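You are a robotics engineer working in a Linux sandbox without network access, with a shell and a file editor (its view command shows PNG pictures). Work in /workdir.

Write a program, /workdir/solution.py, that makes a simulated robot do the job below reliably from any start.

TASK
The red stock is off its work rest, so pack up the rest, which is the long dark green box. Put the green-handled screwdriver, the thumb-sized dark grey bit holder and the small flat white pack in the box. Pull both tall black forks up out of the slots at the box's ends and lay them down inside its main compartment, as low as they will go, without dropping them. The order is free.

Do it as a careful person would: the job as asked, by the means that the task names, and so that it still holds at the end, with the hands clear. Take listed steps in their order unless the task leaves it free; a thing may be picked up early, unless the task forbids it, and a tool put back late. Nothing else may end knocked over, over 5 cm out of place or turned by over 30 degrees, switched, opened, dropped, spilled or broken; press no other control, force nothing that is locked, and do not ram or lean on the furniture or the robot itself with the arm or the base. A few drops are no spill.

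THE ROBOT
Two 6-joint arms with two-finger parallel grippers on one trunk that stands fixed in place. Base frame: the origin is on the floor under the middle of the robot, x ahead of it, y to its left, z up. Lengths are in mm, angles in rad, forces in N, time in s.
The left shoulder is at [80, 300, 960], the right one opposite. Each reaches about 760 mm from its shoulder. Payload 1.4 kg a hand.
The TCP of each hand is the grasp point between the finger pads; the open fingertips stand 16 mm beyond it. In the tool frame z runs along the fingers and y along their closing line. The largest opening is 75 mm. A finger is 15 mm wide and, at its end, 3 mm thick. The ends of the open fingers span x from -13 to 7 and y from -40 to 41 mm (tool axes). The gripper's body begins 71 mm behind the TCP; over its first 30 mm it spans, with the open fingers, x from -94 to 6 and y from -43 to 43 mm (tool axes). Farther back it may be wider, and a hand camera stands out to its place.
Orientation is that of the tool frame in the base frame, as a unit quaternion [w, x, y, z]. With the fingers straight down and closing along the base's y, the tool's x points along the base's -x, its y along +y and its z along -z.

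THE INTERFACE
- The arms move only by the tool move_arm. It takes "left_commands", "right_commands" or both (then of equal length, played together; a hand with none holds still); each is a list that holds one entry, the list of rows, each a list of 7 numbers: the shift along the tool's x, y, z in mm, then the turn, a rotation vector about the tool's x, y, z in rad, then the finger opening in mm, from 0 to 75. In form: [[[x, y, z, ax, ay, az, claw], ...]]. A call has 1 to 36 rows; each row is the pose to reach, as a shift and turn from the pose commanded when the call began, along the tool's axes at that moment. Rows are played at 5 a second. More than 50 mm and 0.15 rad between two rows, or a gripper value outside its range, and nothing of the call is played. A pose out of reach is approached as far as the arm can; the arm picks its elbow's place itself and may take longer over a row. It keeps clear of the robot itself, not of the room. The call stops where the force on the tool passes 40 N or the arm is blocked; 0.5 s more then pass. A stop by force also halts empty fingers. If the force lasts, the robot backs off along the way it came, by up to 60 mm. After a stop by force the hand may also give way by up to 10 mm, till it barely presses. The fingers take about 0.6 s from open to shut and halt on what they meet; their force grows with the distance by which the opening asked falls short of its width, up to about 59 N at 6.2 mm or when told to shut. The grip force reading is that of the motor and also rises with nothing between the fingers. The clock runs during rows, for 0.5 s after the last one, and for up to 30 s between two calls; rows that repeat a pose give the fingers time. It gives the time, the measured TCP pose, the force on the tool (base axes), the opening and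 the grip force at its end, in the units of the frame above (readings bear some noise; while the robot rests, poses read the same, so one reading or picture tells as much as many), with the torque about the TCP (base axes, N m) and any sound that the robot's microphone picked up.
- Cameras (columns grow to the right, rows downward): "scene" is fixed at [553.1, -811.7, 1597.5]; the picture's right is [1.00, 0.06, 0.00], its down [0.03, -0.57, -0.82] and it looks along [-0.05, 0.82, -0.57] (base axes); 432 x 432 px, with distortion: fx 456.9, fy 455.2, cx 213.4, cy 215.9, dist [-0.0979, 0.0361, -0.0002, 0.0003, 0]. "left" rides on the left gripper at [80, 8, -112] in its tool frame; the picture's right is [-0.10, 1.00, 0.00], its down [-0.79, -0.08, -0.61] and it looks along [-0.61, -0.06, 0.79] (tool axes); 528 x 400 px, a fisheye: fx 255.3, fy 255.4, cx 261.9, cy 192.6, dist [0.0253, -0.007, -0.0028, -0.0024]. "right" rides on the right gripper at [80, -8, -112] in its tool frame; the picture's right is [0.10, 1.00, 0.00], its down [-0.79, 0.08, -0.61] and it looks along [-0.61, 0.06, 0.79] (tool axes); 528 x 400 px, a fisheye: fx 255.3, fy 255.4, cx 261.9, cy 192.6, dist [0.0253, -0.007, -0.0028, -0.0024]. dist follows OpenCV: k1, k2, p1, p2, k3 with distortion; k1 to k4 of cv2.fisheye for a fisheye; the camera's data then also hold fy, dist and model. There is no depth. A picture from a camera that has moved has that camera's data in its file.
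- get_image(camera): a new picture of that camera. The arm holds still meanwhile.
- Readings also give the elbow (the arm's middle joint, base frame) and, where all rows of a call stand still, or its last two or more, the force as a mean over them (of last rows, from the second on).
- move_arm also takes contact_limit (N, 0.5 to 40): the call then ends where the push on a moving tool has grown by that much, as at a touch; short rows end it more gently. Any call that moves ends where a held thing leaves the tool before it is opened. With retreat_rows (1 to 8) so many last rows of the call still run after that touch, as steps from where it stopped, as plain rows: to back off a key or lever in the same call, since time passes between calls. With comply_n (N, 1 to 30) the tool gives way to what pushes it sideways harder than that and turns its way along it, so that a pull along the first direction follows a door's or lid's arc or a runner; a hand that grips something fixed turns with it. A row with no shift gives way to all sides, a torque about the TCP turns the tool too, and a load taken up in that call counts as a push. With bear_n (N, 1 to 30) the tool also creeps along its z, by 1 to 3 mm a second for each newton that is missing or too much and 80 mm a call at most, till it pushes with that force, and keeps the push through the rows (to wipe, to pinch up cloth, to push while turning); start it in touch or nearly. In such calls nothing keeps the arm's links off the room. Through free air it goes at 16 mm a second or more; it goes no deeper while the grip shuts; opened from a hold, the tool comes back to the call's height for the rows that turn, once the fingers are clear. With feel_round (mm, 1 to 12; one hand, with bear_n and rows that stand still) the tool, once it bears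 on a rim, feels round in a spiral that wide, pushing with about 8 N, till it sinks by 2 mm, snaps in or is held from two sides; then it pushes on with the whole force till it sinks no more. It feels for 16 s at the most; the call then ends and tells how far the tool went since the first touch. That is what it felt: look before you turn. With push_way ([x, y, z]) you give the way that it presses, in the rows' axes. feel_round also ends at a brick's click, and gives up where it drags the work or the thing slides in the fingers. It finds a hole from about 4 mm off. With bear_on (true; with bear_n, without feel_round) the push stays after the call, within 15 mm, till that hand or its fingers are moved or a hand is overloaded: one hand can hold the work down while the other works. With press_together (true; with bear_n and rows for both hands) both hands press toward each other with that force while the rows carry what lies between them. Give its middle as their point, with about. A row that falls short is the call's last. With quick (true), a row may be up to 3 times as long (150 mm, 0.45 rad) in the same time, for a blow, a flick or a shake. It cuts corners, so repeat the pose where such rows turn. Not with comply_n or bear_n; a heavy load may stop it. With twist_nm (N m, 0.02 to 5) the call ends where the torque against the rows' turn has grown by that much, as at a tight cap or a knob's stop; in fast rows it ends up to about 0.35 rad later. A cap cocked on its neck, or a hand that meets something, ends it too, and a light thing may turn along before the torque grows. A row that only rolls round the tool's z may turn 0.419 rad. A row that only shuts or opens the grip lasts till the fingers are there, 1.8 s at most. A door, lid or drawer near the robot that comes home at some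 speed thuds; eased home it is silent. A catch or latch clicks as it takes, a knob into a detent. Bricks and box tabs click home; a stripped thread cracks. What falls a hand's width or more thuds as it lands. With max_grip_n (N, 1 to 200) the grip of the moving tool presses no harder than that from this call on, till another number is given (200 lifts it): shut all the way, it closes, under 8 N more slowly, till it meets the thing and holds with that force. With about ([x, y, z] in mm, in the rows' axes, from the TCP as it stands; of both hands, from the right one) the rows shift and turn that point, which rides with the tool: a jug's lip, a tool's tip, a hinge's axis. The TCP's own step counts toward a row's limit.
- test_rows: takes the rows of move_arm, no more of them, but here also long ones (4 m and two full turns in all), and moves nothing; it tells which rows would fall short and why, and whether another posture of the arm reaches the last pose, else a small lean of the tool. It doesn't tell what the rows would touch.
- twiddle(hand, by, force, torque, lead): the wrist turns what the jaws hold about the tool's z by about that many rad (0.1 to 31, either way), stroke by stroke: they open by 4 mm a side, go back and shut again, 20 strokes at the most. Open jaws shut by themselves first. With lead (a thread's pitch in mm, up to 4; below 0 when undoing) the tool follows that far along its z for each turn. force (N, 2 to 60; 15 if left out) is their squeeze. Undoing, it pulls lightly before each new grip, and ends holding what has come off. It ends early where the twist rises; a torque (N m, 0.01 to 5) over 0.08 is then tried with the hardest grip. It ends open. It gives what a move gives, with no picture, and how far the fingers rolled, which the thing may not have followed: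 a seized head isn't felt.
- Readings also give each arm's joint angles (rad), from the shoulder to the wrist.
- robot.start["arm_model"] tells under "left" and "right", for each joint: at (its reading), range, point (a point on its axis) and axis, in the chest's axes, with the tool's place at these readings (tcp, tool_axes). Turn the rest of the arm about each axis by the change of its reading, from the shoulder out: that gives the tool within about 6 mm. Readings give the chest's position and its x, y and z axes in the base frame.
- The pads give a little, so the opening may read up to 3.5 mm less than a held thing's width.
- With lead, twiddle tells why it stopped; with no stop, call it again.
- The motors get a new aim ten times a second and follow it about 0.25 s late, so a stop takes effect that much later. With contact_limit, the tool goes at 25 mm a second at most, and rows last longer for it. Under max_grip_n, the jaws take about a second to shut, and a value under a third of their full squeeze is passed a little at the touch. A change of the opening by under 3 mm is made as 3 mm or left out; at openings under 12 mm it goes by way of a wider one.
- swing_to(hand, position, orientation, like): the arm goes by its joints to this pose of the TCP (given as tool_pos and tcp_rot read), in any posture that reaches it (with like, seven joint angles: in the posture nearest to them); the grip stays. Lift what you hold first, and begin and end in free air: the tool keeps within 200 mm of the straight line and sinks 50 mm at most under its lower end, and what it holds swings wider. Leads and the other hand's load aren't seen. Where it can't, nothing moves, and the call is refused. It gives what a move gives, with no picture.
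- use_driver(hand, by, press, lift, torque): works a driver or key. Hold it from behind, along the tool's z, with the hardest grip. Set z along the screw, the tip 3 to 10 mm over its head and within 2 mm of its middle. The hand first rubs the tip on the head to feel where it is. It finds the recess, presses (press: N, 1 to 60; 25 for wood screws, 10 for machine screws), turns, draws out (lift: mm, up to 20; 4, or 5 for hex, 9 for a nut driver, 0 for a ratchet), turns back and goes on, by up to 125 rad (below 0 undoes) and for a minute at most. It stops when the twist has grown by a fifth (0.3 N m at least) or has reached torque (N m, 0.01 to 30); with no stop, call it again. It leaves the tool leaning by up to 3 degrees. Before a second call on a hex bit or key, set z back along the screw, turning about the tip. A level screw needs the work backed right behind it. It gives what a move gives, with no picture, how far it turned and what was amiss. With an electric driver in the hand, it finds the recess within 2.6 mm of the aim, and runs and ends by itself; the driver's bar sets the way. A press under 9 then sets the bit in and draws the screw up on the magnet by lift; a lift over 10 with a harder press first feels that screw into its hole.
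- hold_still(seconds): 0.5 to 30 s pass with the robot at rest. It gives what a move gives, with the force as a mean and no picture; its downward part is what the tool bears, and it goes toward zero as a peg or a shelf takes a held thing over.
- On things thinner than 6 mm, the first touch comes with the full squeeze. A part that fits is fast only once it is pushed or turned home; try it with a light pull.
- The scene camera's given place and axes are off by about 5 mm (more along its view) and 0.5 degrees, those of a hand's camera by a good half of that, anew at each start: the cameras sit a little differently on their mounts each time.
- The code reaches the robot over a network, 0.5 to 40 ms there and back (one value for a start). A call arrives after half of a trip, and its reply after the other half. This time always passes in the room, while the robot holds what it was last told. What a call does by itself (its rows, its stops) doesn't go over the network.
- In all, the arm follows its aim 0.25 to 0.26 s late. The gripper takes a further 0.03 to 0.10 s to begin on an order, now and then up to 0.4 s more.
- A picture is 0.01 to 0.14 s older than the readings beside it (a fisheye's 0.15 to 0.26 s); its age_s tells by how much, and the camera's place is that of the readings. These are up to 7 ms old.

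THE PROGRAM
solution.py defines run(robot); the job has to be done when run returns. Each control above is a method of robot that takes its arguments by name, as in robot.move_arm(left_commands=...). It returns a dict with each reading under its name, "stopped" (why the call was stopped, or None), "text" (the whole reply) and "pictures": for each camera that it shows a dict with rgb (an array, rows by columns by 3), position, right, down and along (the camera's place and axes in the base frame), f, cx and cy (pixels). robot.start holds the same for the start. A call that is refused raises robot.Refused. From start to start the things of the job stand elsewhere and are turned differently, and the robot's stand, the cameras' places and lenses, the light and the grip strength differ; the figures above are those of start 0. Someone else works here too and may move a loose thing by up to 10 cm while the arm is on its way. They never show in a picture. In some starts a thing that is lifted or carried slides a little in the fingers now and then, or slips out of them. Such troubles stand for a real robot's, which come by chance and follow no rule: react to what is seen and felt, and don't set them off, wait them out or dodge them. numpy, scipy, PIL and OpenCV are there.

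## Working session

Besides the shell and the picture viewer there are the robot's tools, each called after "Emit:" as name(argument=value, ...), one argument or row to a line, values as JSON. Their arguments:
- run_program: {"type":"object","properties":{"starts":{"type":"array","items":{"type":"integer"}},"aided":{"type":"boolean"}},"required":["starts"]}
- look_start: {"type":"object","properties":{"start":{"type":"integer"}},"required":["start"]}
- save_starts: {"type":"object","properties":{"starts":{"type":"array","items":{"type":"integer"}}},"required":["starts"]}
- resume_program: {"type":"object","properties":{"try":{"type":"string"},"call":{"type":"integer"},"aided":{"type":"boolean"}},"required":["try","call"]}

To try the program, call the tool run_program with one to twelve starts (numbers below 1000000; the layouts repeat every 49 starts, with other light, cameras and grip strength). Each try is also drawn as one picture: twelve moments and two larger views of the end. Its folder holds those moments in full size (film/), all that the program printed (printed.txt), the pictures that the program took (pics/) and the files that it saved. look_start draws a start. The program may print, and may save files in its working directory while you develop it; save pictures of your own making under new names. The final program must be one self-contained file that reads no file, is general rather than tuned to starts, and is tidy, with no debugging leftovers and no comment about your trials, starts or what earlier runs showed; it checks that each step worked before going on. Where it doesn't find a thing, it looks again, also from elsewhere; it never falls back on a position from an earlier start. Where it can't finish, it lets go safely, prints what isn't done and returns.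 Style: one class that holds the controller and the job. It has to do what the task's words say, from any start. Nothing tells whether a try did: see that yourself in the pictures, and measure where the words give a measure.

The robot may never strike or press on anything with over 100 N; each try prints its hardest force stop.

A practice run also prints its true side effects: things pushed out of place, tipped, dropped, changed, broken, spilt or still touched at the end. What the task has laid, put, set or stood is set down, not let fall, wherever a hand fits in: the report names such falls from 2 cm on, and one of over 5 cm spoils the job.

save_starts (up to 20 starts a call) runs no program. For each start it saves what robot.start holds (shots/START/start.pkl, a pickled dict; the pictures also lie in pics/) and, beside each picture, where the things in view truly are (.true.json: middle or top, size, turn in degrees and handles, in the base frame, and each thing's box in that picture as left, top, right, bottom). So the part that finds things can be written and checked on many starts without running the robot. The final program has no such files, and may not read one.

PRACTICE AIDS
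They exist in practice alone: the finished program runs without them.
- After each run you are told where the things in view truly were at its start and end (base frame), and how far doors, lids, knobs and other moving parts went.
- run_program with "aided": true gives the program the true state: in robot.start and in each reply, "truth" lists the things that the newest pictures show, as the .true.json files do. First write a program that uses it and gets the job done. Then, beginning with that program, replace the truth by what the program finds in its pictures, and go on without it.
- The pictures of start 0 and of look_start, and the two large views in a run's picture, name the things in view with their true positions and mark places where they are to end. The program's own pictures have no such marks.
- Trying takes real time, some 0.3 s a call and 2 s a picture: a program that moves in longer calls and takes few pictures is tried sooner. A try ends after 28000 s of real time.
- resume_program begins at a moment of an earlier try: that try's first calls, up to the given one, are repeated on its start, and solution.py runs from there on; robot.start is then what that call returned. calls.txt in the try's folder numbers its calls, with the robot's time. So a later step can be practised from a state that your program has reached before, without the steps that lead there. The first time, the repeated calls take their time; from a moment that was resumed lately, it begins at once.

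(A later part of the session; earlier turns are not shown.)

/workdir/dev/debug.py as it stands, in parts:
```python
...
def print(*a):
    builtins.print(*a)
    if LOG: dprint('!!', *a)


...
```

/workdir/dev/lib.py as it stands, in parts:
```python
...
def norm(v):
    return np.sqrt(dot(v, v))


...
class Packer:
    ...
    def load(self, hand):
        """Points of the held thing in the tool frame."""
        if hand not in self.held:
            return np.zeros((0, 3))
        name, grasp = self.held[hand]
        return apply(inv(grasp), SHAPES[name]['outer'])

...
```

```bash
cd /workdir && grep -nE '^\s+[#=]|!!' runs/020_start135/debug.txt | cut -c1-210 | grep -v candidate | head -150
```

```text
2:   # box 0.47289156626506024 [687.1  10.6 900.   -0.   -0.   -0. ]
54:   # cal 0.5218855218855218 [676.9  11.4 898.3  -0.    0.    0. ] {'left': array([ 0.5, -0.7,  2.1, -0.4,  1.8,  0.7, -0.6, -1.6,  0.6]), 'right': array([-0.1,  0.1,  1.2,  1.1,  0.7,  1.7, -0. , -2.2, -4.4]
56:   # cans {'degreaser': (array([25.5,  3.3, 38.5]), np.float64(-153.6602067173313)), 'oil can': (array([  1. , 113.8,  42.5]), np.float64(-92.87098455800539))}
57:   # tool left -10.370141664987194 [ 1.6 32.5 -0.7 -0.2  8. ]
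62:   # refind oil can 0.36363636363636365 [-2.1  1.6 -0.   0.  -0.  -0.9]
77:   = gun oil spray can    [  9. 147.  42.] {'yaw': -2.0, 'tilt': 90, 'foot_top_z': [907.0, 977.0]}
78:   = white degreaser can  [18. -2. 38.] {'yaw': -64.0, 'tilt': 90, 'foot_top_z': [902.0, 973.0]}
92:   # look after oil can 0.6041666666666666 [  6.6 147.8  12.    0.    0.  -91.7]
93:   = green hex driver     [-259.  176.   11.] {'yaw': -90.0, 'tilt': 92, 'foot_top_z': [894.0, 928.0]}
94:   = oil spray button     [ 7. 67. 42.] {'now': -0.0}
95:   = gun oil spray can    [  9. 147.  42.] {'yaw': -2.0, 'tilt': 90, 'foot_top_z': [907.0, 977.0]}
96:   = white degreaser can  [18. -2. 38.] {'yaw': -64.0, 'tilt': 90, 'foot_top_z': [902.0, 973.0]}
97:   = flat black jag case  [ 76. 132.  23.] {'yaw': -90.0, 'tilt': 0, 'foot_top_z': [912.0, 934.0]}
98:   # room 47.520838502166605 31.90052924257111 38.0 0.002562345262520059
99:   # tool right -0.6362797336505398 [  0.3   0.9   2.  -36.2  -1. ]
105:   # refind degreaser 0.696969696969697 [ 2.2  0.1 -0.4 -0.  -0.   0. ]
120:   = white degreaser can  [ 7. 23. 38.] {'yaw': -67.0, 'tilt': 90, 'foot_top_z': [911.0, 965.0]}
121:   = gun oil spray can    [  9. 147.  42.] {'yaw': -2.0, 'tilt': 90, 'foot_top_z': [907.0, 977.0]}
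134:   # look after degreaser 0.7272727272727273 [  14.9   24.    12.     0.     0.  -156.1]
135:   = green hex driver     [-259.  176.   11.] {'yaw': -90.0, 'tilt': 92, 'foot_top_z': [894.0, 928.0]}
136:   = white degreaser can  [ 8. 20. 38.] {'yaw': -66.0, 'tilt': 90, 'foot_top_z': [908.0, 968.0]}
137:   = oil spray button     [ 7. 67. 42.] {'now': -0.0}
138:   = gun oil spray can    [  9. 147.  42.] {'yaw': -2.0, 'tilt': 90, 'foot_top_z': [907.0, 977.0]}
139:   = flat black jag case  [ 76. 132.  23.] {'yaw': -90.0, 'tilt': 0, 'foot_top_z': [912.0, 934.0]}
140:   # room 24.896238964008877 9.346520235093905 14.77352553046995 2.4721271992082956
141:   # tool right -0.039979138227800345 [  0.2   0.7   2.1 -32.8  -7. ]
146:   # refind degreaser 0.6060606060606061 [-0.3  2.2 -0.3 -0.   0.  -1. ]
165:   = white degreaser can  [ 7. 23. 38.] {'yaw': -67.0, 'tilt': 90, 'foot_top_z': [909.0, 966.0]}
166:   = gun oil spray can    [  9. 147.  42.] {'yaw': -2.0, 'tilt': 90, 'foot_top_z': [907.0, 977.0]}
179:   # look after degreaser 0.6212121212121212 [  14.9   27.2   12.     0.     0.  -157.1]
180:   = green hex driver     [-259.  176.   11.] {'yaw': -90.0, 'tilt': 92, 'foot_top_z': [894.0, 928.0]}
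181:   = white degreaser can  [ 7. 24. 38.] {'yaw': -67.0, 'tilt': 90, 'foot_top_z': [908.0, 968.0]}
182:   = oil spray button     [ 7. 67. 42.] {'now': -0.0}
183:   = gun oil spray can    [  9. 147.  42.] {'yaw': -2.0, 'tilt': 90, 'foot_top_z': [907.0, 977.0]}
184:   = flat black jag case  [ 76. 132.  23.] {'yaw': -90.0, 'tilt': 0, 'foot_top_z': [912.0, 934.0]}
185:   # room 20.89082374579974 6.627019518924044 11.898291029337706 3.4614998828698096
186:   # tool right -0.0272981543600018 [  0.4   0.9   2.1 -37.3  -1.7]
191:   # refind degreaser 0.7272727272727273 [ 1.4  2.5 -0.3 -0.  -0.  -0.1]
210:   = white degreaser can  [ 7. 25. 38.] {'yaw': -68.0, 'tilt': 90, 'foot_top_z': [908.0, 968.0]}
211:   = gun oil spray can    [  9. 147.  42.] {'yaw': -2.0, 'tilt': 90, 'foot_top_z': [907.0, 977.0]}
224:   # look after degreaser 0.7272727272727273 [  14.3   28.2   12.     0.     0.  -158.2]
225:   = green hex driver     [-259.  176.   11.] {'yaw': -90.0, 'tilt': 92, 'foot_top_z': [894.0, 928.0]}
226:   = white degreaser can  [ 7. 25. 38.] {'yaw': -68.0, 'tilt': 90, 'foot_top_z': [908.0, 968.0]}
227:   = oil spray button     [ 7. 67. 42.] {'now': -0.0}
228:   = gun oil spray can    [  9. 147.  42.] {'yaw': -2.0, 'tilt': 90, 'foot_top_z': [907.0, 977.0]}
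229:   = flat black jag case  [ 76. 132.  23.] {'yaw': -90.0, 'tilt': 0, 'foot_top_z': [912.0, 934.0]}
230:   # room 18.97089641863599 5.607243027635608 10.69534136903614 4.509964307494328
231:   # tool right -0.014504819140476854 [  0.5   0.8   2.3 -38.6  -3. ]
236:   # refind degreaser 0.5151515151515151 [-0.1  1.8 -0.4  0.  -0.  -0.9]
252:   = white degreaser can  [ 7. 26. 38.] {'yaw': -69.0, 'tilt': 90, 'foot_top_z': [908.0, 968.0]}
253:   = gun oil spray can    [  9. 147.  42.] {'yaw': -2.0, 'tilt': 90, 'foot_top_z': [907.0, 977.0]}
266:   # look after degreaser 0.696969696969697 [  14.6   29.1   12.     0.     0.  -158.7]
267:   = green hex driver     [-259.  176.   11.] {'yaw': -90.0, 'tilt': 92, 'foot_top_z': [894.0, 928.0]}
268:   = white degreaser can  [ 7. 26. 38.] {'yaw': -69.0, 'tilt': 90, 'foot_top_z': [908.0, 968.0]}
269:   = oil spray button     [ 7. 67. 42.] {'now': -0.0}
270:   = gun oil spray can    [  9. 147.  42.] {'yaw': -2.0, 'tilt': 90, 'foot_top_z': [907.0, 977.0]}
271:   = flat black jag case  [ 76. 132.  23.] {'yaw': -90.0, 'tilt': 0, 'foot_top_z': [912.0, 934.0]}
272:   # room 17.61118920982271 4.960343969686267 9.980065085174715 5.053144472707292
296:   # item screwdriver right -71.4443335147671 [-249.9  -42.2  -10.2   10.     7.    69.9  -94.7  128.2  -42.2  -45.5    5.5]
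297:   # item screwdriver left -79.6465225117658 [-118.6   51.7   -0.2    9.9    6.9   20.7  -62.3   60.    30.3  -43.9   27.1]
298:   # item screwdriver left -118.77602830276305 [247.1   3.1 -11.3   4.2   6.3 -29.1  76.2  47.1   3.5 -30.3  18.7]
299:   # item screwdriver right -74.40016751993092 [-313.5  -42.2  -10.3    9.7    7.    60.   -89.   127.1  -43.8  -45.8    3.4]
300:   # item screwdriver right -23.229542643652177 [-168.    11.2    5.6   10.     7.    75.8 -148.9   75.4   13.   -45.8   11.3]
301:   # item screwdriver left -96.66478852514626 [ -26.1   46.8    0.2    7.2    7.    20.5 -107.9   49.     2.9  -36.6   19.7]
302:   # item screwdriver left 1.2515623092627208 [270.6  34.8   0.    0.    7.   51.8 -60.   14.    3.1 -44.8  27.7]
307:   # refind screwdriver 0.5967741935483871 [ 5.5 -0.2  0.1 -0.   0.  -1.8]
333:   # check box 0.6049382716049383 [-0.2  1.   0.  -0.   0.   0. ]
345:   # lowered 1.691044207126577
381:   # item screwdriver right -24.585745586821346 [ -27.1   11.9    3.    10.     7.    72.2 -138.2   70.5   22.   -45.8    6.7]
382:   # item screwdriver left -84.92233258871809 [-22.1  52.1   1.   10.    7.   20.4 -63.4  57.2  31.5 -41.5  27.2]
387:   # refind screwdriver 0.6666666666666666 [ 3.1  0.3  0.5 -0.   0.   0.7]
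414:   # check box 0.6175548589341693 [ 0.  1. -0.  0.  0.  0.]
428:   # lowered 8.130203430076254
445:   # look after screwdriver 0.4166666666666667 [  89.6 -134.1   12.     0.    -0.    96.1]
446:   = green hex driver     [  86. -104.   23.] {'yaw': -171.0, 'tilt': 92, 'foot_top_z': [903.0, 943.0]}
447:   = white degreaser can  [ 7. 26. 38.] {'yaw': -69.0, 'tilt': 90, 'foot_top_z': [908.0, 968.0]}
448:   = oil spray button     [ 7. 67. 43.] {'now': -0.0}
449:   = gun oil spray can    [  9. 147.  43.] {'yaw': -2.0, 'tilt': 90, 'foot_top_z': [908.0, 977.0]}
450:   = flat black jag case  [ 76. 132.  23.] {'yaw': -90.0, 'tilt': 0, 'foot_top_z': [912.0, 934.0]}
454:   = green hex driver     [  86. -104.   23.] {'yaw': -171.0, 'tilt': 92, 'foot_top_z': [903.0, 943.0]}
455:   = green range box      [680.  10. 957.] {'yaw': -90.0, 'tilt': 0, 'foot_top_z': [900.0, 1015.0]}
456:   = grey bit holder      [-203.  111.   26.] {'yaw': 105.0, 'tilt': 0, 'foot_top_z': [900.0, 952.0]}
457:   = white patch pack     [-236.  -43.   25.] {'yaw': -37.0, 'tilt': 0, 'foot_top_z': [900.0, 950.0]}
458:   # item bit holder left -9.136750380955446 [258.1  31.9 -23.7   5.    6.9 -59.7 147.3  -1.1  -1.9   0.4   4.3]
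464:   # refind bit holder 0.5 [ 0.   4.4  0.1  0.  -0.   0. ]
490:   # check box 0.5 [-0.1  1.7 -0.  -0.  -0.  -0. ]
500:   # lowered 1.2074045518250502
515:   = green hex driver     [  86. -104.   23.] {'yaw': -171.0, 'tilt': 92, 'foot_top_z': [903.0, 943.0]}
516:   = green range box      [680.  10. 957.] {'yaw': -90.0, 'tilt': 0, 'foot_top_z': [900.0, 1015.0]}
517:   = grey bit holder      [-56. 148.  38.] {'yaw': 73.0, 'tilt': 0, 'foot_top_z': [912.0, 964.0]}
518:   = white patch pack     [-236.  -43.   25.] {'yaw': -37.0, 'tilt': 0, 'foot_top_z': [900.0, 950.0]}
519:   # item pack left -2.7827449108220463 [-46.5  38.4   5.2  16.9   0.  -58.6  94.    0.4  -0.    0.5   1. ]
524:   # refind pack 0.8846153846153846 [-1.8  2.6 -0.2 -0.  -0.  -0.1]
549:   # check box 0.4867924528301887 [-0.3  2.4 -0.  -0.  -0.   0. ]
560:   # lowered 0.9336956439050709
574:   = green hex driver     [  86. -104.   23.] {'yaw': -171.0, 'tilt': 92, 'foot_top_z': [903.0, 943.0]}
575:   = green range box      [680.  10. 957.] {'yaw': -90.0, 'tilt': 0, 'foot_top_z': [900.0, 1015.0]}
576:   = grey bit holder      [-56. 148.  38.] {'yaw': 73.0, 'tilt': 0, 'foot_top_z': [912.0, 964.0]}
577:   = white patch pack     [-58.  96.  37.] {'yaw': 0.0, 'tilt': 0, 'foot_top_z': [912.0, 962.0]}
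578:   # release wide fork right 1.0 -54.527844031452005 [ 1.5 40.  38.8 12.  36.8 12.2 19.6 21.   1.9] [[   5.  -125.    24.5]]
579:   # release wide fork right -1.0 -51.58779553169334 [ 8.7 99.6 36.5 -2.3 39.9  4.   1.5 17.6  2.5] [[  40.  -117.5   37.7]]
580:   # release wide fork left 1.0 -74.84497465761117 [  5.9 157.7  37.8  21.   25.1   4.    7.4   3.1 -21.9] [[  25.  -117.5   49.5]]
581:   # release wide fork left -1.0 -1024.4757177180527 [  6.4 133.8  42.  -10.6  37.4  13.5 -18.8  20.3   8. ] [[  30.  -117.5   36.4]]
587:   # check box 0.5623678646934461 [-0.   0.7 -0.  -0.  -0.  -0. ]
588:   # slot 0.547568710359408 [-0.1  0.9 -0.6 -0.  -0.  -0. ]
608:   # held 0.48360655737704916 [-2.8  0.1 -3.1 -0.1  0.2 -0. ]
609:   # release wide fork left 1.0 -405.433155017383 [  6.8 138.8  27.1  31.7  31.9   4.   -1.4  -0.7  -0.1] [[  30.  -115.    51.1]]
610:   # release wide fork left -1.0 -2951.3159540122997 [  6.6 159.6  28.8 -17.4  33.2   4.   -1.    0.4  -1.7] [[  30.  -117.5   36.4]]
611:   # hand over -7.936959937069458 [-142.3   16.2  242.3   -6.6    3.    46.2]
620:   # offered 0.75 [ 2.8  1.7 -1.8 -0.2  0.7  0.3]
638:   # held 0.42857142857142855 [ 0.7 -0.   0.   0.1  0.9 -0.1]
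639:   # release wide fork right 1.0 -72.63605166589261 [  7.4 124.4  36.   35.   30.2   4.   -0.3  19.    7.9] [[  35.  -115.    52.9]]
640:   # release wide fork right -1.0 -51.57378461476604 [  8.3  56.9  22.5 -21.6  39.8   4.    1.7  17.7   2.5] [[  40.  -117.5   37.7]]
645:   # check box 0.4312977099236641 [-1.3  0.1  0.   0.   0.   0. ]
646:   # held 0.2777777777777778 [ 0.4  0.2  0.2  0.  -0.1  0.1]
659:   # lowered 4.062741018988368
660:   = narrow rest fork     [  -2. -259.  165.] {'yaw': -90.0, 'tilt': 0, 'foot_top_z': [950.0, 1181.0]}
661:   = wide rest fork       [  54. -121.   74.] {'yaw': 1.0, 'tilt': 89, 'foot_top_z': [936.0, 1012.0]}
683:   = green hex driver     [  29. -110.   23.] {'yaw': 179.0, 'tilt': 92, 'foot_top_z': [903.0, 942.0]}
684:   = green range box      [680.  10. 957.] {'yaw': -90.0, 'tilt': 0, 'foot_top_z': [900.0, 1015.0]}
685:   = narrow rest fork     [  -2. -259.  165.] {'yaw': -90.0, 'tilt': 0, 'foot_top_z': [950.0, 1181.0]}
686:   = wide rest fork       [  49. -114.   43.] {'yaw': 5.0, 'tilt': 89, 'foot_top_z': [912.0, 974.0]}
687:   # release narrow fork left 1.0 -78.50929867510888 [  4.7 108.5  24.2  14.2  21.8   4.    0.5  17.6  -0.5] [[ 20.  -57.5  74.7]]
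688:   # release narrow fork left -1.0 -77.78872054784574 [  8.3  78.7  25.5 -29.9  20.3   4.   -6.2  18.1  -0.9] [[ 40.  -90.   75.5]]
689:   # release narrow fork right 1.0 -80.65366396108024 [  3.7 100.1  31.4  10.2  23.3   4.   20.8  22.9  22.2] [[ 15.  -60.   74.6]]
690:   # release narrow fork right -1.0 -76.62214249920359 [  8.5 100.3  35.2  17.   20.2   4.   -2.2   9.6   3.6] [[ 40.  -90.   75.5]]
696:   # check box 0.4768392370572207 [-0.5 -0.4  0.   0.  -0.  -0. ]
697:   # slot 0.5122615803814714 [-0.5 -0.5  0.1  0.  -0.  -0. ]
715:   # held 0.3484848484848485 [-0.9  0.2 -1.5  0.  -0.3 -0.3]
716:   # release narrow fork right 1.0 -88.44031230956939 [  1.7 154.8  27.5 -17.   47.7  11.   22.9  22.9  16.2] [[   5.  -125.    62.2]]
717:   # release narrow fork right -1.0 -76.59870122593104 [  8.2 142.7  40.4  33.5  20.3   4.   -1.6   8.9   4.7] [[ 40.  -90.   75.5]]
722:   # check box 0.6583333333333333 [-0.7 -0.  -0.   0.   0.   0. ]
723:   # held 0.34328358208955223 [ 2.5  0.1 -0.3  0.1  0.1 -0. ]
731:   # lowered 1.6491722214593474
732:   = narrow rest fork     [ 51. -97.  96.] {'yaw': -179.0, 'tilt': 90, 'foot_top_z': [964.0, 1027.0]}
733:   = wide rest fork       [  49. -114.   43.] {'yaw': 5.0, 'tilt': 89, 'foot_top_z': [912.0, 974.0]}
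756:   = green hex driver     [  29. -110.   23.] {'yaw': 179.0, 'tilt': 92, 'foot_top_z': [903.0, 942.0]}
757:   = green range box      [680.  10. 957.] {'yaw': -90.0, 'tilt': 0, 'foot_top_z': [900.0, 1015.0]}
758:   = narrow rest fork     [  53. -100.   67.] {'yaw': -171.0, 'tilt': 88, 'foot_top_z': [936.0, 998.0]}
759:   = wide rest fork       [  49. -114.   43.] {'yaw': 9.0, 'tilt': 88, 'foot_top_z': [912.0, 973.0]}
760:!! All is packed.
```

```bash
cd /workdir && for s in 128 127 130; do echo == $s; grep -nE '# room|# tool|look after (deg|oil)|!!|refind (deg|oil)|= white degr' runs/020_start$s/debug.txt | cut -c1-150 | awk '!/= white/ || prev !~ /= white/ {print} {prev=$0}' | head -40; done
```

```text
== 128
57:   # tool left -3.960871847143556 [ 0.2 31.5  0.6  0.   8. ]
62:   # refind oil can 0.5432098765432098 [-2.6 -1.1  0.3 -0.   0.   0.3]
78:   = white degreaser can  [18. -3. 38.] {'yaw': -64.0, 'tilt': 90, 'foot_top_z': [902.0, 973.0]}
92:   # look after oil can 0.5098039215686274 [  1.5 149.   12.    0.    0.  -93.7]
96:   = white degreaser can  [18. -2. 38.] {'yaw': -64.0, 'tilt': 90, 'foot_top_z': [902.0, 973.0]}
98:   # room 48.91619185338519 36.88639263732008 38.0 0.002562345689236194
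99:   # tool left -12.007545880268223 [ -1.2   1.    0.7 -39.8  -8.9]
104:   # refind degreaser 0.7142857142857143 [ 2.6 -0.  -0.   0.  -0.   0.3]
116:!! making room: the hand does not get to it
126:   # room 48.91619185338519 36.88639263732008 38.0 0.002562345689236194
127:   # tool left -12.007545880268223 [ -1.2   1.    0.7 -39.8  -8.9]
132:   # refind degreaser 0.7368421052631579 [ 4.2  2.1 -0.1 -0.   0.  -0.2]
148:   = white degreaser can  [10. 26. 38.] {'yaw': -73.0, 'tilt': 90, 'foot_top_z': [908.0, 967.0]}
162:   # look after degreaser 0.4696969696969697 [22.9 32.5 12.  -0.  -0.  17.4]
164:   = white degreaser can  [10. 26. 38.] {'yaw': -73.0, 'tilt': 90, 'foot_top_z': [908.0, 968.0]}
168:   # room 10.81788782988118 8.120545196097098 7.10888041915759 8.617595150096651
169:   # tool left -9.965209821083155 [ -0.9   0.9   0.8 -27.4 -12. ]
174:   # refind degreaser 0.8076923076923077 [-4.4  1.1  0.2 -0.   0.  -0.4]
193:   = white degreaser can  [11. 31. 38.] {'yaw': -79.0, 'tilt': 90, 'foot_top_z': [908.0, 968.0]}
208:   # look after degreaser 0.45454545454545453 [18.8 34.5 12.   0.  -0.  11.5]
210:   = white degreaser can  [11. 31. 38.] {'yaw': -79.0, 'tilt': 90, 'foot_top_z': [908.0, 968.0]}
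214:   # room 3.332120056832757 4.206420693768081 4.938875417250635 14.584817869756414
303:   = white degreaser can  [13. 32. 38.] {'yaw': -78.0, 'tilt': 90, 'foot_top_z': [908.0, 968.0]}
589:!! All is packed.
== 127
57:   # tool right -24.298472657315994 [ 0.7 35.   0.7  0.4  8. ]
62:   # refind oil can 0.7183098591549296 [ 0.2  0.5  0.2 -0.   0.   0. ]
79:   = white degreaser can  [18. -2. 38.] {'yaw': -64.0, 'tilt': 90, 'foot_top_z': [902.0, 973.0]}
93:   # look after oil can 0.6835443037974683 [  4.  150.3  12.    0.    0.  -94.2]
97:   = white degreaser can  [18. -2. 38.] {'yaw': -64.0, 'tilt': 90, 'foot_top_z': [902.0, 973.0]}
99:   # room 50.48942475052418 38.13071546932821 38.0 0.002562345689236194
100:   # tool right -0.020041175877730088 [  0.1   0.7   2.  -24.9 -11.2]
105:   # refind degreaser 0.5454545454545454 [ 1.2 -4.8  0.   0.  -0.   0.5]
121:   = white degreaser can  [ 7. 24. 38.] {'yaw': -68.0, 'tilt': 90, 'foot_top_z': [909.0, 967.0]}
136:   # look after degreaser 0.42424242424242425 [19.8 26.8 12.   0.  -0.  22.2]
138:   = white degreaser can  [ 7. 23. 38.] {'yaw': -68.0, 'tilt': 90, 'foot_top_z': [908.0, 968.0]}
142:   # room 20.636133812849963 13.500408439905577 11.335329752001897 4.103674305635633
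143:   # tool right -0.0008545576327025906 [  0.1   0.7   1.9 -24.3 -10.6]
148:   # refind degreaser 0.5606060606060606 [-6.8 -3.6  0.3 -0.  -0.   1. ]
165:   = white degreaser can  [ 6. 28. 38.] {'yaw': -71.0, 'tilt': 90, 'foot_top_z': [908.0, 968.0]}
180:   # look after degreaser 0.6060606060606061 [14.3 29.4 12.  -0.  -0.  18.9]
182:   = white degreaser can  [ 6. 28. 38.] {'yaw': -71.0, 'tilt': 90, 'foot_top_z': [908.0, 968.0]}
186:   # room 15.276347368057198 9.20801683056434 7.810023919035427 7.3211063494717
187:   # tool right -0.004808379082962055 [  0.1   0.7   1.7 -23.   -9.8]
192:   # refind degreaser 0.6212121212121212 [-1.9 -3.1  0.2 -0.   0.  -0.4]
210:   = white degreaser can  [ 6. 32. 38.] {'yaw': -74.0, 'tilt': 90, 'foot_top_z': [908.0, 968.0]}
225:   # look after degreaser 0.6363636363636364 [12.9 32.1 12.   0.  -0.  16.7]
227:   = white degreaser can  [ 6. 31. 38.] {'yaw': -74.0, 'tilt': 90, 'foot_top_z': [908.0, 968.0]}
231:   # room 10.68622536523553 6.368144929843751 4.91328001401822 9.525129914521438
232:   # tool right -0.003019065474182625 [  0.1   0.6   1.9 -25.  -11.4]
237:   # refind degreaser 0.6060606060606061 [ 0.  -4.1  0.  -0.  -0.   0.1]
255:   = white degreaser can  [ 6. 32. 38.] {'yaw': -74.0, 'tilt': 90, 'foot_top_z': [908.0, 968.0]}
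271:   # look after degreaser 0.6818181818181818 [12.  32.5 12.  -0.  -0.  16. ]
273:   = white degreaser can  [ 6. 32. 38.] {'yaw': -74.0, 'tilt': 90, 'foot_top_z': [908.0, 968.0]}
277:   # room 9.574966149039795 5.722217561591794 4.241307280427257 10.27518038190818
278:   # tool right -0.0008490517791869933 [  0.9   1.   -0.7 -35.3  -5.1]
283:   # refind degreaser 0.7575757575757576 [-0.6 -2.8 -0.1  0.   0.   1. ]
301:   = white degreaser can  [ 6. 32. 38.] {'yaw': -75.0, 'tilt': 90, 'foot_top_z': [908.0, 967.0]}
315:   # look after degreaser 0.6212121212121212 [12.1 32.4 12.   0.  -0.  15.8]
317:   = white degreaser can  [ 6. 32. 38.] {'yaw': -74.0, 'tilt': 90, 'foot_top_z': [908.0, 968.0]}
722:!! All is packed.
== 130
56:   # tool left -2.606857137223395 [0.  7.5 0.6 0.2 7.9]
61:   # refind oil can 0.44086021505376344 [-0.3  1.5 -0.1 -0.   0.   0.3]
80:   = white degreaser can  [18. -2. 38.] {'yaw': -64.0, 'tilt': 90, 'foot_top_z': [902.0, 973.0]}
94:   # look after oil can 0.5268817204301075 [ -6.3 151.   12.    0.    0.  -92.8]
98:   = white degreaser can  [18. -2. 38.] {'yaw': -64.0, 'tilt': 90, 'foot_top_z': [902.0, 973.0]}
100:   # room 50.138621569078055 43.04924369946488 38.0 0.002562344835803852
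101:   # tool left -10.840391969002791 [ -1.1   1.    0.7 -35.6 -10.8]
106:   # refind degreaser 0.631578947368421 [ 0.1 -0.1 -0.1  0.   0.  -0. ]
125:   = white degreaser can  [16. 14. 38.] {'yaw': -79.0, 'tilt': 90, 'foot_top_z': [901.0, 975.0]}
139:   # look after degreaser 0.7636363636363637 [  21.6   17.8   12.     0.     0.  -169.6]
143:   = white degreaser can  [16. 14. 38.] {'yaw': -80.0, 'tilt': 90, 'foot_top_z': [901.0, 975.0]}
145:   # room 18.959364785989294 23.969093367111213 20.610171544788283 15.871502873227273
146:   # tool left -1.6801613439752807 [-0.   0.9  1.5 -0.1 -4. ]
151:   # refind degreaser 0.7878787878787878 [ 1.6  4.  -0.1  0.  -0.  -0.3]
168:   = white degreaser can  [13. 31. 38.] {'yaw': -80.0, 'tilt': 90, 'foot_top_z': [903.0, 973.0]}
182:   # look after degreaser 0.6818181818181818 [  17.8   32.4   12.    -0.     0.  -169.1]
185:   = white degreaser can  [13. 29. 38.] {'yaw': -80.0, 'tilt': 90, 'foot_top_z': [902.0, 973.0]}
188:   # room 4.850929099954463 9.137826249617987 5.557342010796837 15.348286380646611
189:   # tool left -1.025940587861739 [-0.   0.8  1.5 -0.3 -5.4]
194:   # refind degreaser 0.7272727272727273 [-0.1  3.8 -0.2  0.  -0.  -0.6]
211:   = white degreaser can  [11. 35. 38.] {'yaw': -78.0, 'tilt': 90, 'foot_top_z': [903.0, 973.0]}
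226:   # look after degreaser 0.696969696969697 [  15.9   38.4   12.     0.     0.  -167.7]
229:   = white degreaser can  [11. 35. 38.] {'yaw': -78.0, 'tilt': 90, 'foot_top_z': [903.0, 973.0]}
232:   # room 0.19812751420957397 3.283447477480099 -0.7030593818975674 13.963768457460109
316:   = white degreaser can  [11. 35. 38.] {'yaw': -78.0, 'tilt': 90, 'foot_top_z': [903.0, 973.0]}
655:!! All is packed.
```

```bash
cd /workdir && sed -n 99,122p runs/020_start135/debug.txt | cut -c1-200; echo; grep -n -B22 'does not get to it' runs/020_start128/debug.txt | cut -c1-200
```

```text
   # tool right -0.6362797336505398 [  0.3   0.9   2.  -36.2  -1. ]
 85  254s l n 28 at [-427.   377.3  266.6] q [-25. -26.  85.  80.  90.   0.] F [0.9, -0.7, 1.3] w 75.1 0.1  
 86  256s r n 3 at [-423.7 -401.9  259.7] q [-26. -26.  87.  78.  89.  -0.] F [0.7, -0.1, 3.1] w 0.0 35.1  
 87  263s r n 22 at [-15.  -70.4 124.9] q [ 15.  51.  42.  41.  80. 102.] F [-6.5, -2.0, -2.7] w 0.0 34.9  
 88  263s hold_still {'seconds': 0.7}
 89  265s get_image {'camera': 'right'}
   # refind degreaser 0.696969696969697 [ 2.2  0.1 -0.4 -0.  -0.   0. ]
 90  266s r n 4 at [ -7.7 -71.1 117.8] q [ 15.  52.  42.  39.  80. 102.] F [-1.9, -0.3, 1.6] w 0.0 34.7  
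 91  267s r n 4 at [ -4.5 -70.2 102.2] q [ 15.  53.  44.  37.  80. 101.] F [1.5, 0.3, 2.4] w 0.0 34.6  
 92  268s r n 3 at [ -1.8 -70.4  85.6] q [ 15.  55.  44.  36.  79. 101.] F [-6.5, -1.2, -0.6] w 0.0 34.7  
 93  269s r n 3 at [  2.5 -69.8  80.6] q [ 15.  56.  43.  35.  78. 100.] F [-8.6, -1.7, -0.9] w 0.0 35.2  
 94  270s r n 4 at [  5.2 -68.7  66. ] q [14. 57. 44. 32. 75. 99.] F [-1.0, 0.3, 1.1] w 0.0 34.7  
 95  271s r n 5 at [  6.8 -65.4  56.3] q [13. 61. 40. 32. 71. 96.] F [-9.1, -0.8, -1.5] w 0.0 35.0  
 96  272s r n 5 at [  2.7 -60.7  47.1] q [13. 64. 35. 35. 67. 93.] F [-8.3, -2.0, 0.0] w 0.0 34.5  
 97  273s r n 3 at [ -2.4 -55.2  30.9] q [14. 64. 38. 34. 68. 93.] F [8.9, 2.1, -0.1] w 0.0 35.2  
 98  274s r n 5 at [ -4.8 -46.3  50.5] q [15. 61. 41. 32. 69. 94.] F [9.1, 0.9, 0.4] w 0.0 34.1  
 99  275s r n 2 at [ -6.8 -41.7  49.3] q [15. 61. 42. 31. 69. 95.] F [-1.2, -1.9, -1.7] w 0.0 34.8  
100  276s r n 2 at [-10.4 -36.9  45.3] q [16. 61. 43. 31. 70. 95.] F [2.8, 0.6, -0.7] w 0.0 34.7  
101  277s r n 2 at [-13.1 -30.7  46.2] q [16. 60. 43. 31. 70. 95.] F [9.4, 2.9, 0.7] w 0.0 34.6  
102  278s r n 2 at [-14.5 -26.3  51.7] q [17. 60. 43. 31. 71. 96.] F [5.9, 1.3, 0.5] w 0.0 35.2  
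103  279s r n 2 at [-16.  -24.   51.5] q [17. 59. 44. 30. 71. 96.] F [9.2, 2.4, 1.4] w 0.0 34.7  
   = white degreaser can  [ 7. 23. 38.] {'yaw': -67.0, 'tilt': 90, 'foot_top_z': [911.0, 965.0]}
   = gun oil spray can    [  9. 147.  42.] {'yaw': -2.0, 'tilt': 90, 'foot_top_z': [907.0, 977.0]}
104  285s r n 4 at [-13.3 -29.6  57.3] q [17. 59. 44. 30. 70. 96.] F [-3.3, -0.3, -1.4] w 0.0 34.7  

94-   = gun oil spray can    [  7. 147.  42.] {'yaw': -4.0, 'tilt': 90, 'foot_top_z': [907.0, 977.0]}
95-   = oil spray button     [ 1. 68. 42.] {'now': -0.0}
96-   = white degreaser can  [18. -2. 38.] {'yaw': -64.0, 'tilt': 90, 'foot_top_z': [902.0, 973.0]}
97-   = flat black jag case  [ 76. 131.  23.] {'yaw': -90.0, 'tilt': 0, 'foot_top_z': [912.0, 934.0]}
98-   # room 48.91619185338519 36.88639263732008 38.0 0.002562345689236194
99-   # tool left -12.007545880268223 [ -1.2   1.    0.7 -39.8  -8.9]
100- 85  244s l n 3 at [-56.5 121.7 175.6] q [ 17.  44.  35.  62. 108. -76.] F [2.6, -0.3, 1.8] w 0.0 29.3  
101- 86  247s l n 11 at [  2.4 -61.9 134.6] q [ 20.  55.  33.  33.  69. -53.] F [-7.1, 2.4, -2.2] w 0.0 29.1  
102- 87  248s hold_still {'seconds': 0.7}
103- 88  249s get_image {'camera': 'left'}
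104-   # refind degreaser 0.7142857142857143 [ 2.6 -0.  -0.   0.  -0.   0.3]
105- 89  250s l n 5 at [  7.2 -66.9 114.4] q [ 21.  56.  34.  30.  68. -53.] F [-7.5, 3.1, -1.5] w 0.0 28.5  
106- 90  251s l n 3 at [ 10.9 -70.6 108. ] q [ 21.  58.  33.  30.  69. -52.] F [-2.0, 1.4, 0.6] w 0.0 29.1  
107- 91  252s l n 4 at [ 11.9 -73.8  97. ] q [ 22.  59.  34.  28.  71. -51.] F [1.0, -1.1, 1.7] w 0.0 29.6  
108- 92  253s l n 4 at [ 12.8 -77.4  80.3] q [ 22.  60.  34.  28.  72. -50.] F [-14.2, 6.0, -2.7] w 0.0 29.6  
109- 93  254s l n 3 at [ 13.4 -81.   73. ] q [ 22.  62.  31.  29.  72. -50.] F [-4.4, 2.1, 0.4] w 0.0 29.2  
110- 94  255s l n 4 at [ 12.3 -81.   51. ] q [ 22.  63.  33.  28.  72. -50.] F [6.5, -2.3, 1.1] w 0.0 28.8  
111- 95  256s l n 2 at [ 14.  -81.3  46.9] q [ 22.  63.  33.  27.  72. -49.] F [-4.0, 1.7, 0.8] w 0.0 29.1  
112- 96  256s l n 4 at [ 18.1 -82.5  35.7] q [ 22.  67.  28.  30.  70. -51.] F [-8.6, 2.0, -0.9] w 0.0 28.9  
113- 97  257s l n 2 at [ 18.  -79.2  28.8] q [ 22.  67.  29.  30.  70. -51.] F [3.0, -1.7, 1.0] w 0.0 28.9  
114- 98  258s l n 2 at [ 17.4 -79.5  28.9] q [ 22.  67.  29.  29.  70. -51.] F [8.2, -3.0, 1.6] w 0.0 28.8  
115- 99  259s l n 2 at [ 15.6 -78.8  28.8] q [ 22.  66.  31.  29.  70. -52.] F [7.6, -3.9, 0.7] w 0.0 29.1  
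116:!! making room: the hand does not get to it
```

```bash
cd /workdir && ls runs | tr '\n' ' '; echo; grep -h '' runs/*/printed.txt | grep -v '^tops\|All is packed' | cut -c1-110 | sort | uniq -c | sort -rn | head -50; cat runs/020_start128/printed.txt; ls runs/020_start128
```

```text
003_start13 005_start0 006_start0 007_start14 008_start14 009_start11 009_start14 009_start5 010_start14 011_start14 012_start14 013_start14 014_start11 014_start14 015_start0 015_start11 015_start14 016_start16 016_start24 016_start3 016_start37 016_start4 016_start5 016_start8 016_start9 017_start101 017_start102 017_start103 017_start104 017_start105 017_start106 017_start107 017_start108 017_start109 017_start110 017_start111 017_start113 018_start114 018_start115 018_start116 018_start117 018_start118 018_start119 018_start120 018_start121 018_start122 018_start123 018_start124 018_start125 019_start106 020_start127 020_start128 020_start130 020_start135 
     17 right_grip_width: 74.9
     16 >> move_arm {}
     15 left_grip_width: 74.9
     15 chest position: [-0.0, -0.2, 960.1]
     15    = green range box      [680. 110. 957.] {'yaw': -90.0, 'tilt': 0, 'foot_top_z': [900.0, 1015.0]}
      9 right_tcp_rot: [0.013, -0.002, 1.0, -0.007]
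      9 right_joint angles: [-0.63, 0.024, 0.0, 1.583, 1.504, 1.566, -0.634]
      9 right_grip_force: 0.1
      9 right_elbow: [81.0, -316.0, 1223.9]
      9 left_elbow: [47.0, 297.1, 1222.1]
      8 left_grip_force: 0.1
      7 right_tool_pos: [243.0, -464.9, 1033.5]
      7 right_grip_force: 0.0
      7 left_tcp_rot: [0.01, -0.095, 0.995, 0.005]
      7 left_grip_force: 0.0
      6 screwdriver: it is not to be seen on the bench
      6 left_joint angles: [-0.199, -0.127, 0.0, 1.721, 1.525, 1.578, -0.009]
      6    = narrow rest fork     [  -2. -260.  165.] {'yaw': -90.0, 'tilt': 0, 'foot_top_z': [950.0, 1181.0]}
      6    = narrow rest fork     [  -2. -259.  165.] {'yaw': -90.0, 'tilt': 0, 'foot_top_z': [950.0, 1181.0]}
      6    = green range box      [680. -90. 957.] {'yaw': -90.0, 'tilt': 0, 'foot_top_z': [900.0, 1015.0]}
      6    = crumpled foil wad    [370. -10.  28.] {'yaw': -90.0, 'tilt': 0, 'foot_top_z': [900.0, 956.0]}
      6    # true None
      5 chest axes: [[1.0, 0.0, 0.0], [0.0, 1.0, 0.0], [0.0, 0.0, 1.0]] [] ["right joints allow a turn about the tool'
      5    = white patch pack     [-187. -253.   25.] {'yaw': 45.0, 'tilt': 0, 'foot_top_z': [900.0, 950.0]}
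      5    = oil spray button     [ 0. 36. 43.] {'now': -0.0}
      5    = green hex driver     [  73. -165.   23.] {'yaw': -4.0, 'tilt': 92, 'foot_top_z': [906.0, 940.0]}
      5    = green hex driver     [   2. -135.   23.] {'yaw': 154.0, 'tilt': 92, 'foot_top_z': [903.0, 942.0]}
      4 left joints allow a turn about the tool's z of: [2.094, -2.094]
      4 chest axes: [[1.0, 0.0, 0.0], [0.0, 1.0, 0.0], [0.0, 0.0, 1.0]] [] ['left hand out of reach, approached as far
      4 bit holder: it is not to be seen on the bench
      4 Traceback (most recent call last):
      4   1    3s get_image {'camera': 'scene'}
      4    = white patch pack     [-264. -105.   25.] {'yaw': 172.0, 'tilt': 0, 'foot_top_z': [900.0, 950.0]}
      4    = gun oil spray can    [  4. 116.  43.] {'yaw': -3.0, 'tilt': 90, 'foot_top_z': [908.0, 977.0]}
      4    = green hex driver     [-259.  176.   11.] {'yaw': -90.0, 'tilt': 92, 'foot_top_z': [894.0, 928.0]}
      3 pack: the hand does not get to it
      3 left_joint angles: [-0.199, -0.127, 0.0, 1.723, 1.525, 1.578, -0.009]
      3 chest axes: [[1.0, 0.0, 0.0], [0.0, 1.0, 0.0], [0.0, 0.0, 1.0]] [] ["left joints allow a turn about the tool's
      3  47  111s get_image {'camera': 'right'}
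      3  46  110s hold_still {'seconds': 0.7}
      3  38   83s get_image {'camera': 'right'}
      3  37   82s hold_still {'seconds': 0.7}
      3  32   69s get_image {'camera': 'right'}
      3   7   14s get_image {'camera': 'left'}
      3    = wide rest fork       [  23. -113.   53.] {'yaw': -64.0, 'tilt': 79, 'foot_top_z': [912.0, 993.0]}
      3    = grey bit holder      [-63. 152.  38.] {'yaw': 162.0, 'tilt': 0, 'foot_top_z': [912.0, 964.0]}
      3    = grey bit holder      [-236.   98.   26.] {'yaw': 32.0, 'tilt': 0, 'foot_top_z': [900.0, 952.0]}
      3    = grey bit holder      [-201. -119.   26.] {'yaw': 80.0, 'tilt': 0, 'foot_top_z': [900.0, 952.0]}
      3    = green range box      [630. -40. 957.] {'yaw': -90.0, 'tilt': 0, 'foot_top_z': [900.0, 1015.0]}
      3    = flat black jag case  [ 76. 131.  23.] {'yaw': -90.0, 'tilt': 0, 'foot_top_z': [912.0, 934.0]}
making room: the hand does not get to it
All is packed.
tops [[912.0, 937.0], [937.0, 962.0]] 940 s real
calls.txt
debug.txt
film
film.png
log.pkl
notes.pkl
pics
printed.txt
solution.py
```

```bash
cd /workdir && for d in runs/01[6-9]* runs/020*; do m=$(grep -h -E '^(screwdriver|bit holder|pack|wide fork|narrow fork|making room|survey|left arm|right arm):|Not packed' $d/printed.txt | tr '\n' ';' | cut -c1-200); [ -n "$m" ] && echo "$d: $m"; done
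```

```text
runs/016_start16: narrow fork: the box has moved;
runs/016_start3: bit holder: the hand does not get to it;bit holder: it is no longer where it was;bit holder: the box has moved;
runs/016_start4: bit holder: the box has moved;
runs/017_start101: pack: the hand does not get to it;pack: the hand does not get to it;
runs/018_start115: screwdriver: it is not to be seen on the bench;
runs/018_start116: screwdriver: it is not to be seen on the bench;pack: the hand does not get to it;
runs/020_start128: making room: the hand does not get to it;
```

```bash
cd /workdir && cat > dev/t71.py <<'EOF'
import sys, pickle, glob, numpy as np
for d in sys.argv[1:]:
    L = pickle.load(open(d + '/log.pkl', 'rb'))
    last, out = {}, []
    for i, (n, a, r, x) in enumerate(L):
        for t in r.get('truth') or []:
            c = np.array(t['centre'], float)
            k = t['name']
            if k in last and np.linalg.norm(c - last[k][1]) > 6 and not any(s in k for s in ('fork', 'can', 'button')):
                held = [v[0] for j in range(last[k][0], i + 1) if L[j][3] for v in L[j][3].get('own', {}).get('held', {}).values()]
                if not held:
                    out.append((k, last[k][0], i, np.round(c - last[k][1]).tolist()))
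            last[k] = i, c
    print(d[5:], out)
EOF
python3 dev/t71.py runs/016* runs/017* runs/020* | cut -c1-330
```

```text
016_start16 []
016_start24 []
016_start3 []
016_start37 []
016_start4 []
016_start5 []
016_start8 []
016_start9 [('green hex driver', 272, 273, [-12.0, 5.0, 1.0]), ('degreaser cap', 272, 273, [-7.0, 12.0, 0.0]), ('green hex driver', 273, 274, [12.0, -3.0, 0.0])]
017_start101 []
017_start102 []
017_start103 []
017_start104 [('degreaser cap', 268, 269, [-4.0, 7.0, 0.0])]
017_start105 [('degreaser cap', 269, 270, [-7.0, 9.0, 0.0])]
017_start106 [('degreaser cap', 335, 336, [-5.0, 10.0, 0.0]), ('degreaser cap', 338, 339, [3.0, -7.0, 0.0])]
017_start107 []
017_start108 []
017_start109 [('degreaser cap', 291, 292, [-3.0, 7.0, 0.0])]
017_start110 []
017_start111 []
017_start113 []
020_start127 [('degreaser cap', 99, 100, [-4.0, 8.0, 0.0]), ('degreaser cap', 102, 103, [-3.0, 9.0, 0.0])]
020_start128 [('green hex driver', 394, 395, [7.0, 1.0, 0.0])]
020_start130 [('degreaser cap', 137, 138, [-2.0, 7.0, 0.0])]
020_start135 [('degreaser cap', 99, 100, [-7.0, 16.0, 0.0]), ('green hex driver', 533, 534, [-53.0, -6.0, 0.0])]
```

```bash
cd /workdir && cat dev/t35.py dev/t70.py dev/t58.py dev/mockrun.py | head -150
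```

```text
from replay import *
import sys
class P(Packer):
    def note(s,*a): print('    ',*a)
def setup(run,ids):
    L=log(run); Q={p['i']:p for p in pics(run)}
    p=P(Still(L[0][2])); p.__dict__.update(L[ids[-1]+1][3]['own']); p.map_box()
    return p,[viewof(p,Q[i]) for i in ids],Q
if __name__=='__main__':
  ims=[]
  for run,ids in (('14:14',(50,53,56)),('14:14',(201,205,209)),('14:11',(50,54,57))):
    p,views,Q=setup(run,ids); print(run,ids,p.box[:3,3])
    print({t['name']:np.array(t['centre'])-p.box[:3,3] for t in Q[ids[0]]['truth'] if any(k in t['name'] for k in ('hex driver','bit holder','patch pack'))})
    others=[]; im=[None]*3
    for name in STOWING:
        t=time.time(); pose=p.find_item(name,views,others); print(name,None if pose is None else twist(inv(p.box)@pose),'%.1fs'%(time.time()-t))
        if pose is not None:
            others.append(bounds(name,pose))
            a,e=max(SHAPES[name]['lies'],key=lambda l:l[0][2,:3]@pose[2,:3])
            im=[overlay(p,v,pose@inv(a),e,2,i) for v,i in zip(views,im)]
    ims+=[i[:800] for i in im[1:]]
  save('a',cv2.resize(sheet(ims,2),None,fx=.7,fy=.7,interpolation=cv2.INTER_AREA))
from t59 import *
import time
def d(name,R): 
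    pts=apply(R,SHAPES[name]['outer']); return 'c %s az %4.0f pitch %3.0f roll %3.0f top %3.0f'%(apply(R,[[0,0,100]])[0].round(),np.arctan2(R[0,2],R[1,2])/DEG,np.arcsin(R[2,2])/DEG,np.arcsin(R[2,0])/DEG,pts[:,2].max())
dd,T=load(14); p=P(Still(dd)); p.box=shift(*T['green range box']['centre'][:2],900)
p.packed={'degreaser':lying(17,36,10,26),'oil can':lying(4,153,-90,30.5),'screwdriver':lying(88,-130,90,12.5)}; p.map_box()
for name in FORKS:
    best=None
    for w in (1,-1):
        t=time.time(); R,c=p.resting_places(name,w); print(name,w,'%.1fs'%(time.time()-t))
        for r,k in list(zip(R,c))[4:]: print('    %5.1f'%k,d(name,r))
        if best is None or c[8]<best[0]: best=c[8],R[8]
    p.packed[name]=best[1]; p.map_box()
from t42 import *
for run in sys.argv[1:]:
    L=log(run); own=L[-1][3]['own']; T={}
    for n,k,r,x in L:
        for t in r.get('truth') or []: T[t['name']]=t
    b=np.array(T['green range box']['centre'])*[1,1,0]+[0,0,900]; print(run)
    for n,tn in (('wide fork','wide rest fork'),('narrow fork','narrow rest fork')):
        if n not in own['packed']: continue
        P=own['packed'][n]; c,h=bounds(n,P); t=T[tn]; pts=apply(P,SHAPES[n]['outer'])
        print('   %s plan c'%n[:4],c[:3,3].round(),'az %4.0f pitch %3.0f roll %3.0f z %3.0f-%3.0f'%(np.arctan2(P[0,2],P[1,2])/DEG,np.arcsin(P[2,2])/DEG,np.arcsin(P[2,0])/DEG,pts[:,2].min(),pts[:,2].max()),'| true',np.array(t['centre'])-b,{k:t[k] for k in t if k in('yaw','tilt','foot_top_z')})
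    print('   cans',[(np.array(T[n]['centre'])-b,T[n]['yaw']) for n in T if 'can' in n and ('degreas' in n or 'oil' in n)])
import sys,os; sys.path.insert(0,'/workdir/dev')
from mock import *
from t26 import lying,truepose
g={'__name__':'mock'}; exec(compile(open('/workdir/solution.py').read(),'/workdir/solution.py','exec'),g)
V=os.environ.get('V')
class M(g['Debug']):
    def find_box(p): p.box=shift(*p.truth('range box')['centre'][:2],900)
    def calibrate(p):
        for h in SIDE: p.park(h)
        return [dict(camera='left',q=PARKED,mount=np.eye(4))]
    def find_cans(p,v): p.packed={'degreaser':lying(24.8,1.6,26,26),'oil can':lying(4,116,-93,30.5)}; p.map_box()
    def look(p,c): return None
    def where(p,*a): pass
    def check_box(p,v): pass
    def move_item(p,name,plan):
        super().move_item(name,plan); p.moved={name:p.box@plan['rest']}
    def look_after(p,hand,name,reach):
        p.vantage(hand,(-120,p.packed[name][1,3]+SIDE[hand]*20,260),p.packed[name][:3,3])
        if name=='degreaser':
            p.k=getattr(p,'k',0)+1; p.packed[name]=lying(20,21,16,26) if p.k==1 else lying(17,36,10,26)
        if name=='screwdriver': p.packed[name]=lying(88,-130,90,12.5)
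        p.map_box()
    moved={}
    def find_item(p,name,views):
        if name in p.moved: return p.moved[name]
        T=truepose(name,{t['name']:t for t in p.robot.start['truth']})
        return p.box@shift(-232,172,12.5)@turn('z',167.5*DEG)@turn('y',np.pi/2) if name=='screwdriver' else T
    def refind(p,name,pose,views): return pose
    def fit(p,views,pose,*a,**k): return pose,1.
    def hunt(p,views,pose,*a,**k): return pose
    def grip(p,hand,opening,**k):
        w=super().grip(hand,opening,**k)
        if opening==0 and k: w=p.state[hand+'_grip_width']=p.expect
        return w
    def take(p,hand,name,pose,grasp,*a):
        p.expect=np.ptp(SHAPES[name]['outer']@grasp[:3,1])-1; return super().take(hand,name,pose,grasp,*a)
    def call(p,name,**k):
        r=g['Packer'].call(p,name,**k); return r
    def follow(p,hand,path,*a,**k):
        c,s=p.room(hand,np.array(path),p.width(hand),p.load(hand),['strip'])
        if V: print('   follow',hand,np.round(c).astype(int),'slack %.0f'%s.min(),'%.0fs'%(time.time()-p.clock))
        return super().follow(hand,path,*a,**k)
    def peek(p,*a): pass
    def pack_fork(p,name):
        if not os.environ.get('NF'): super().pack_fork(name)
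    def dump(p): print('%.0fs'%(time.time()-p.clock))
import time
g['Debug']=M
for n in sys.argv[1:]: print('START',n); g['run'](Mock(int(n)))
```

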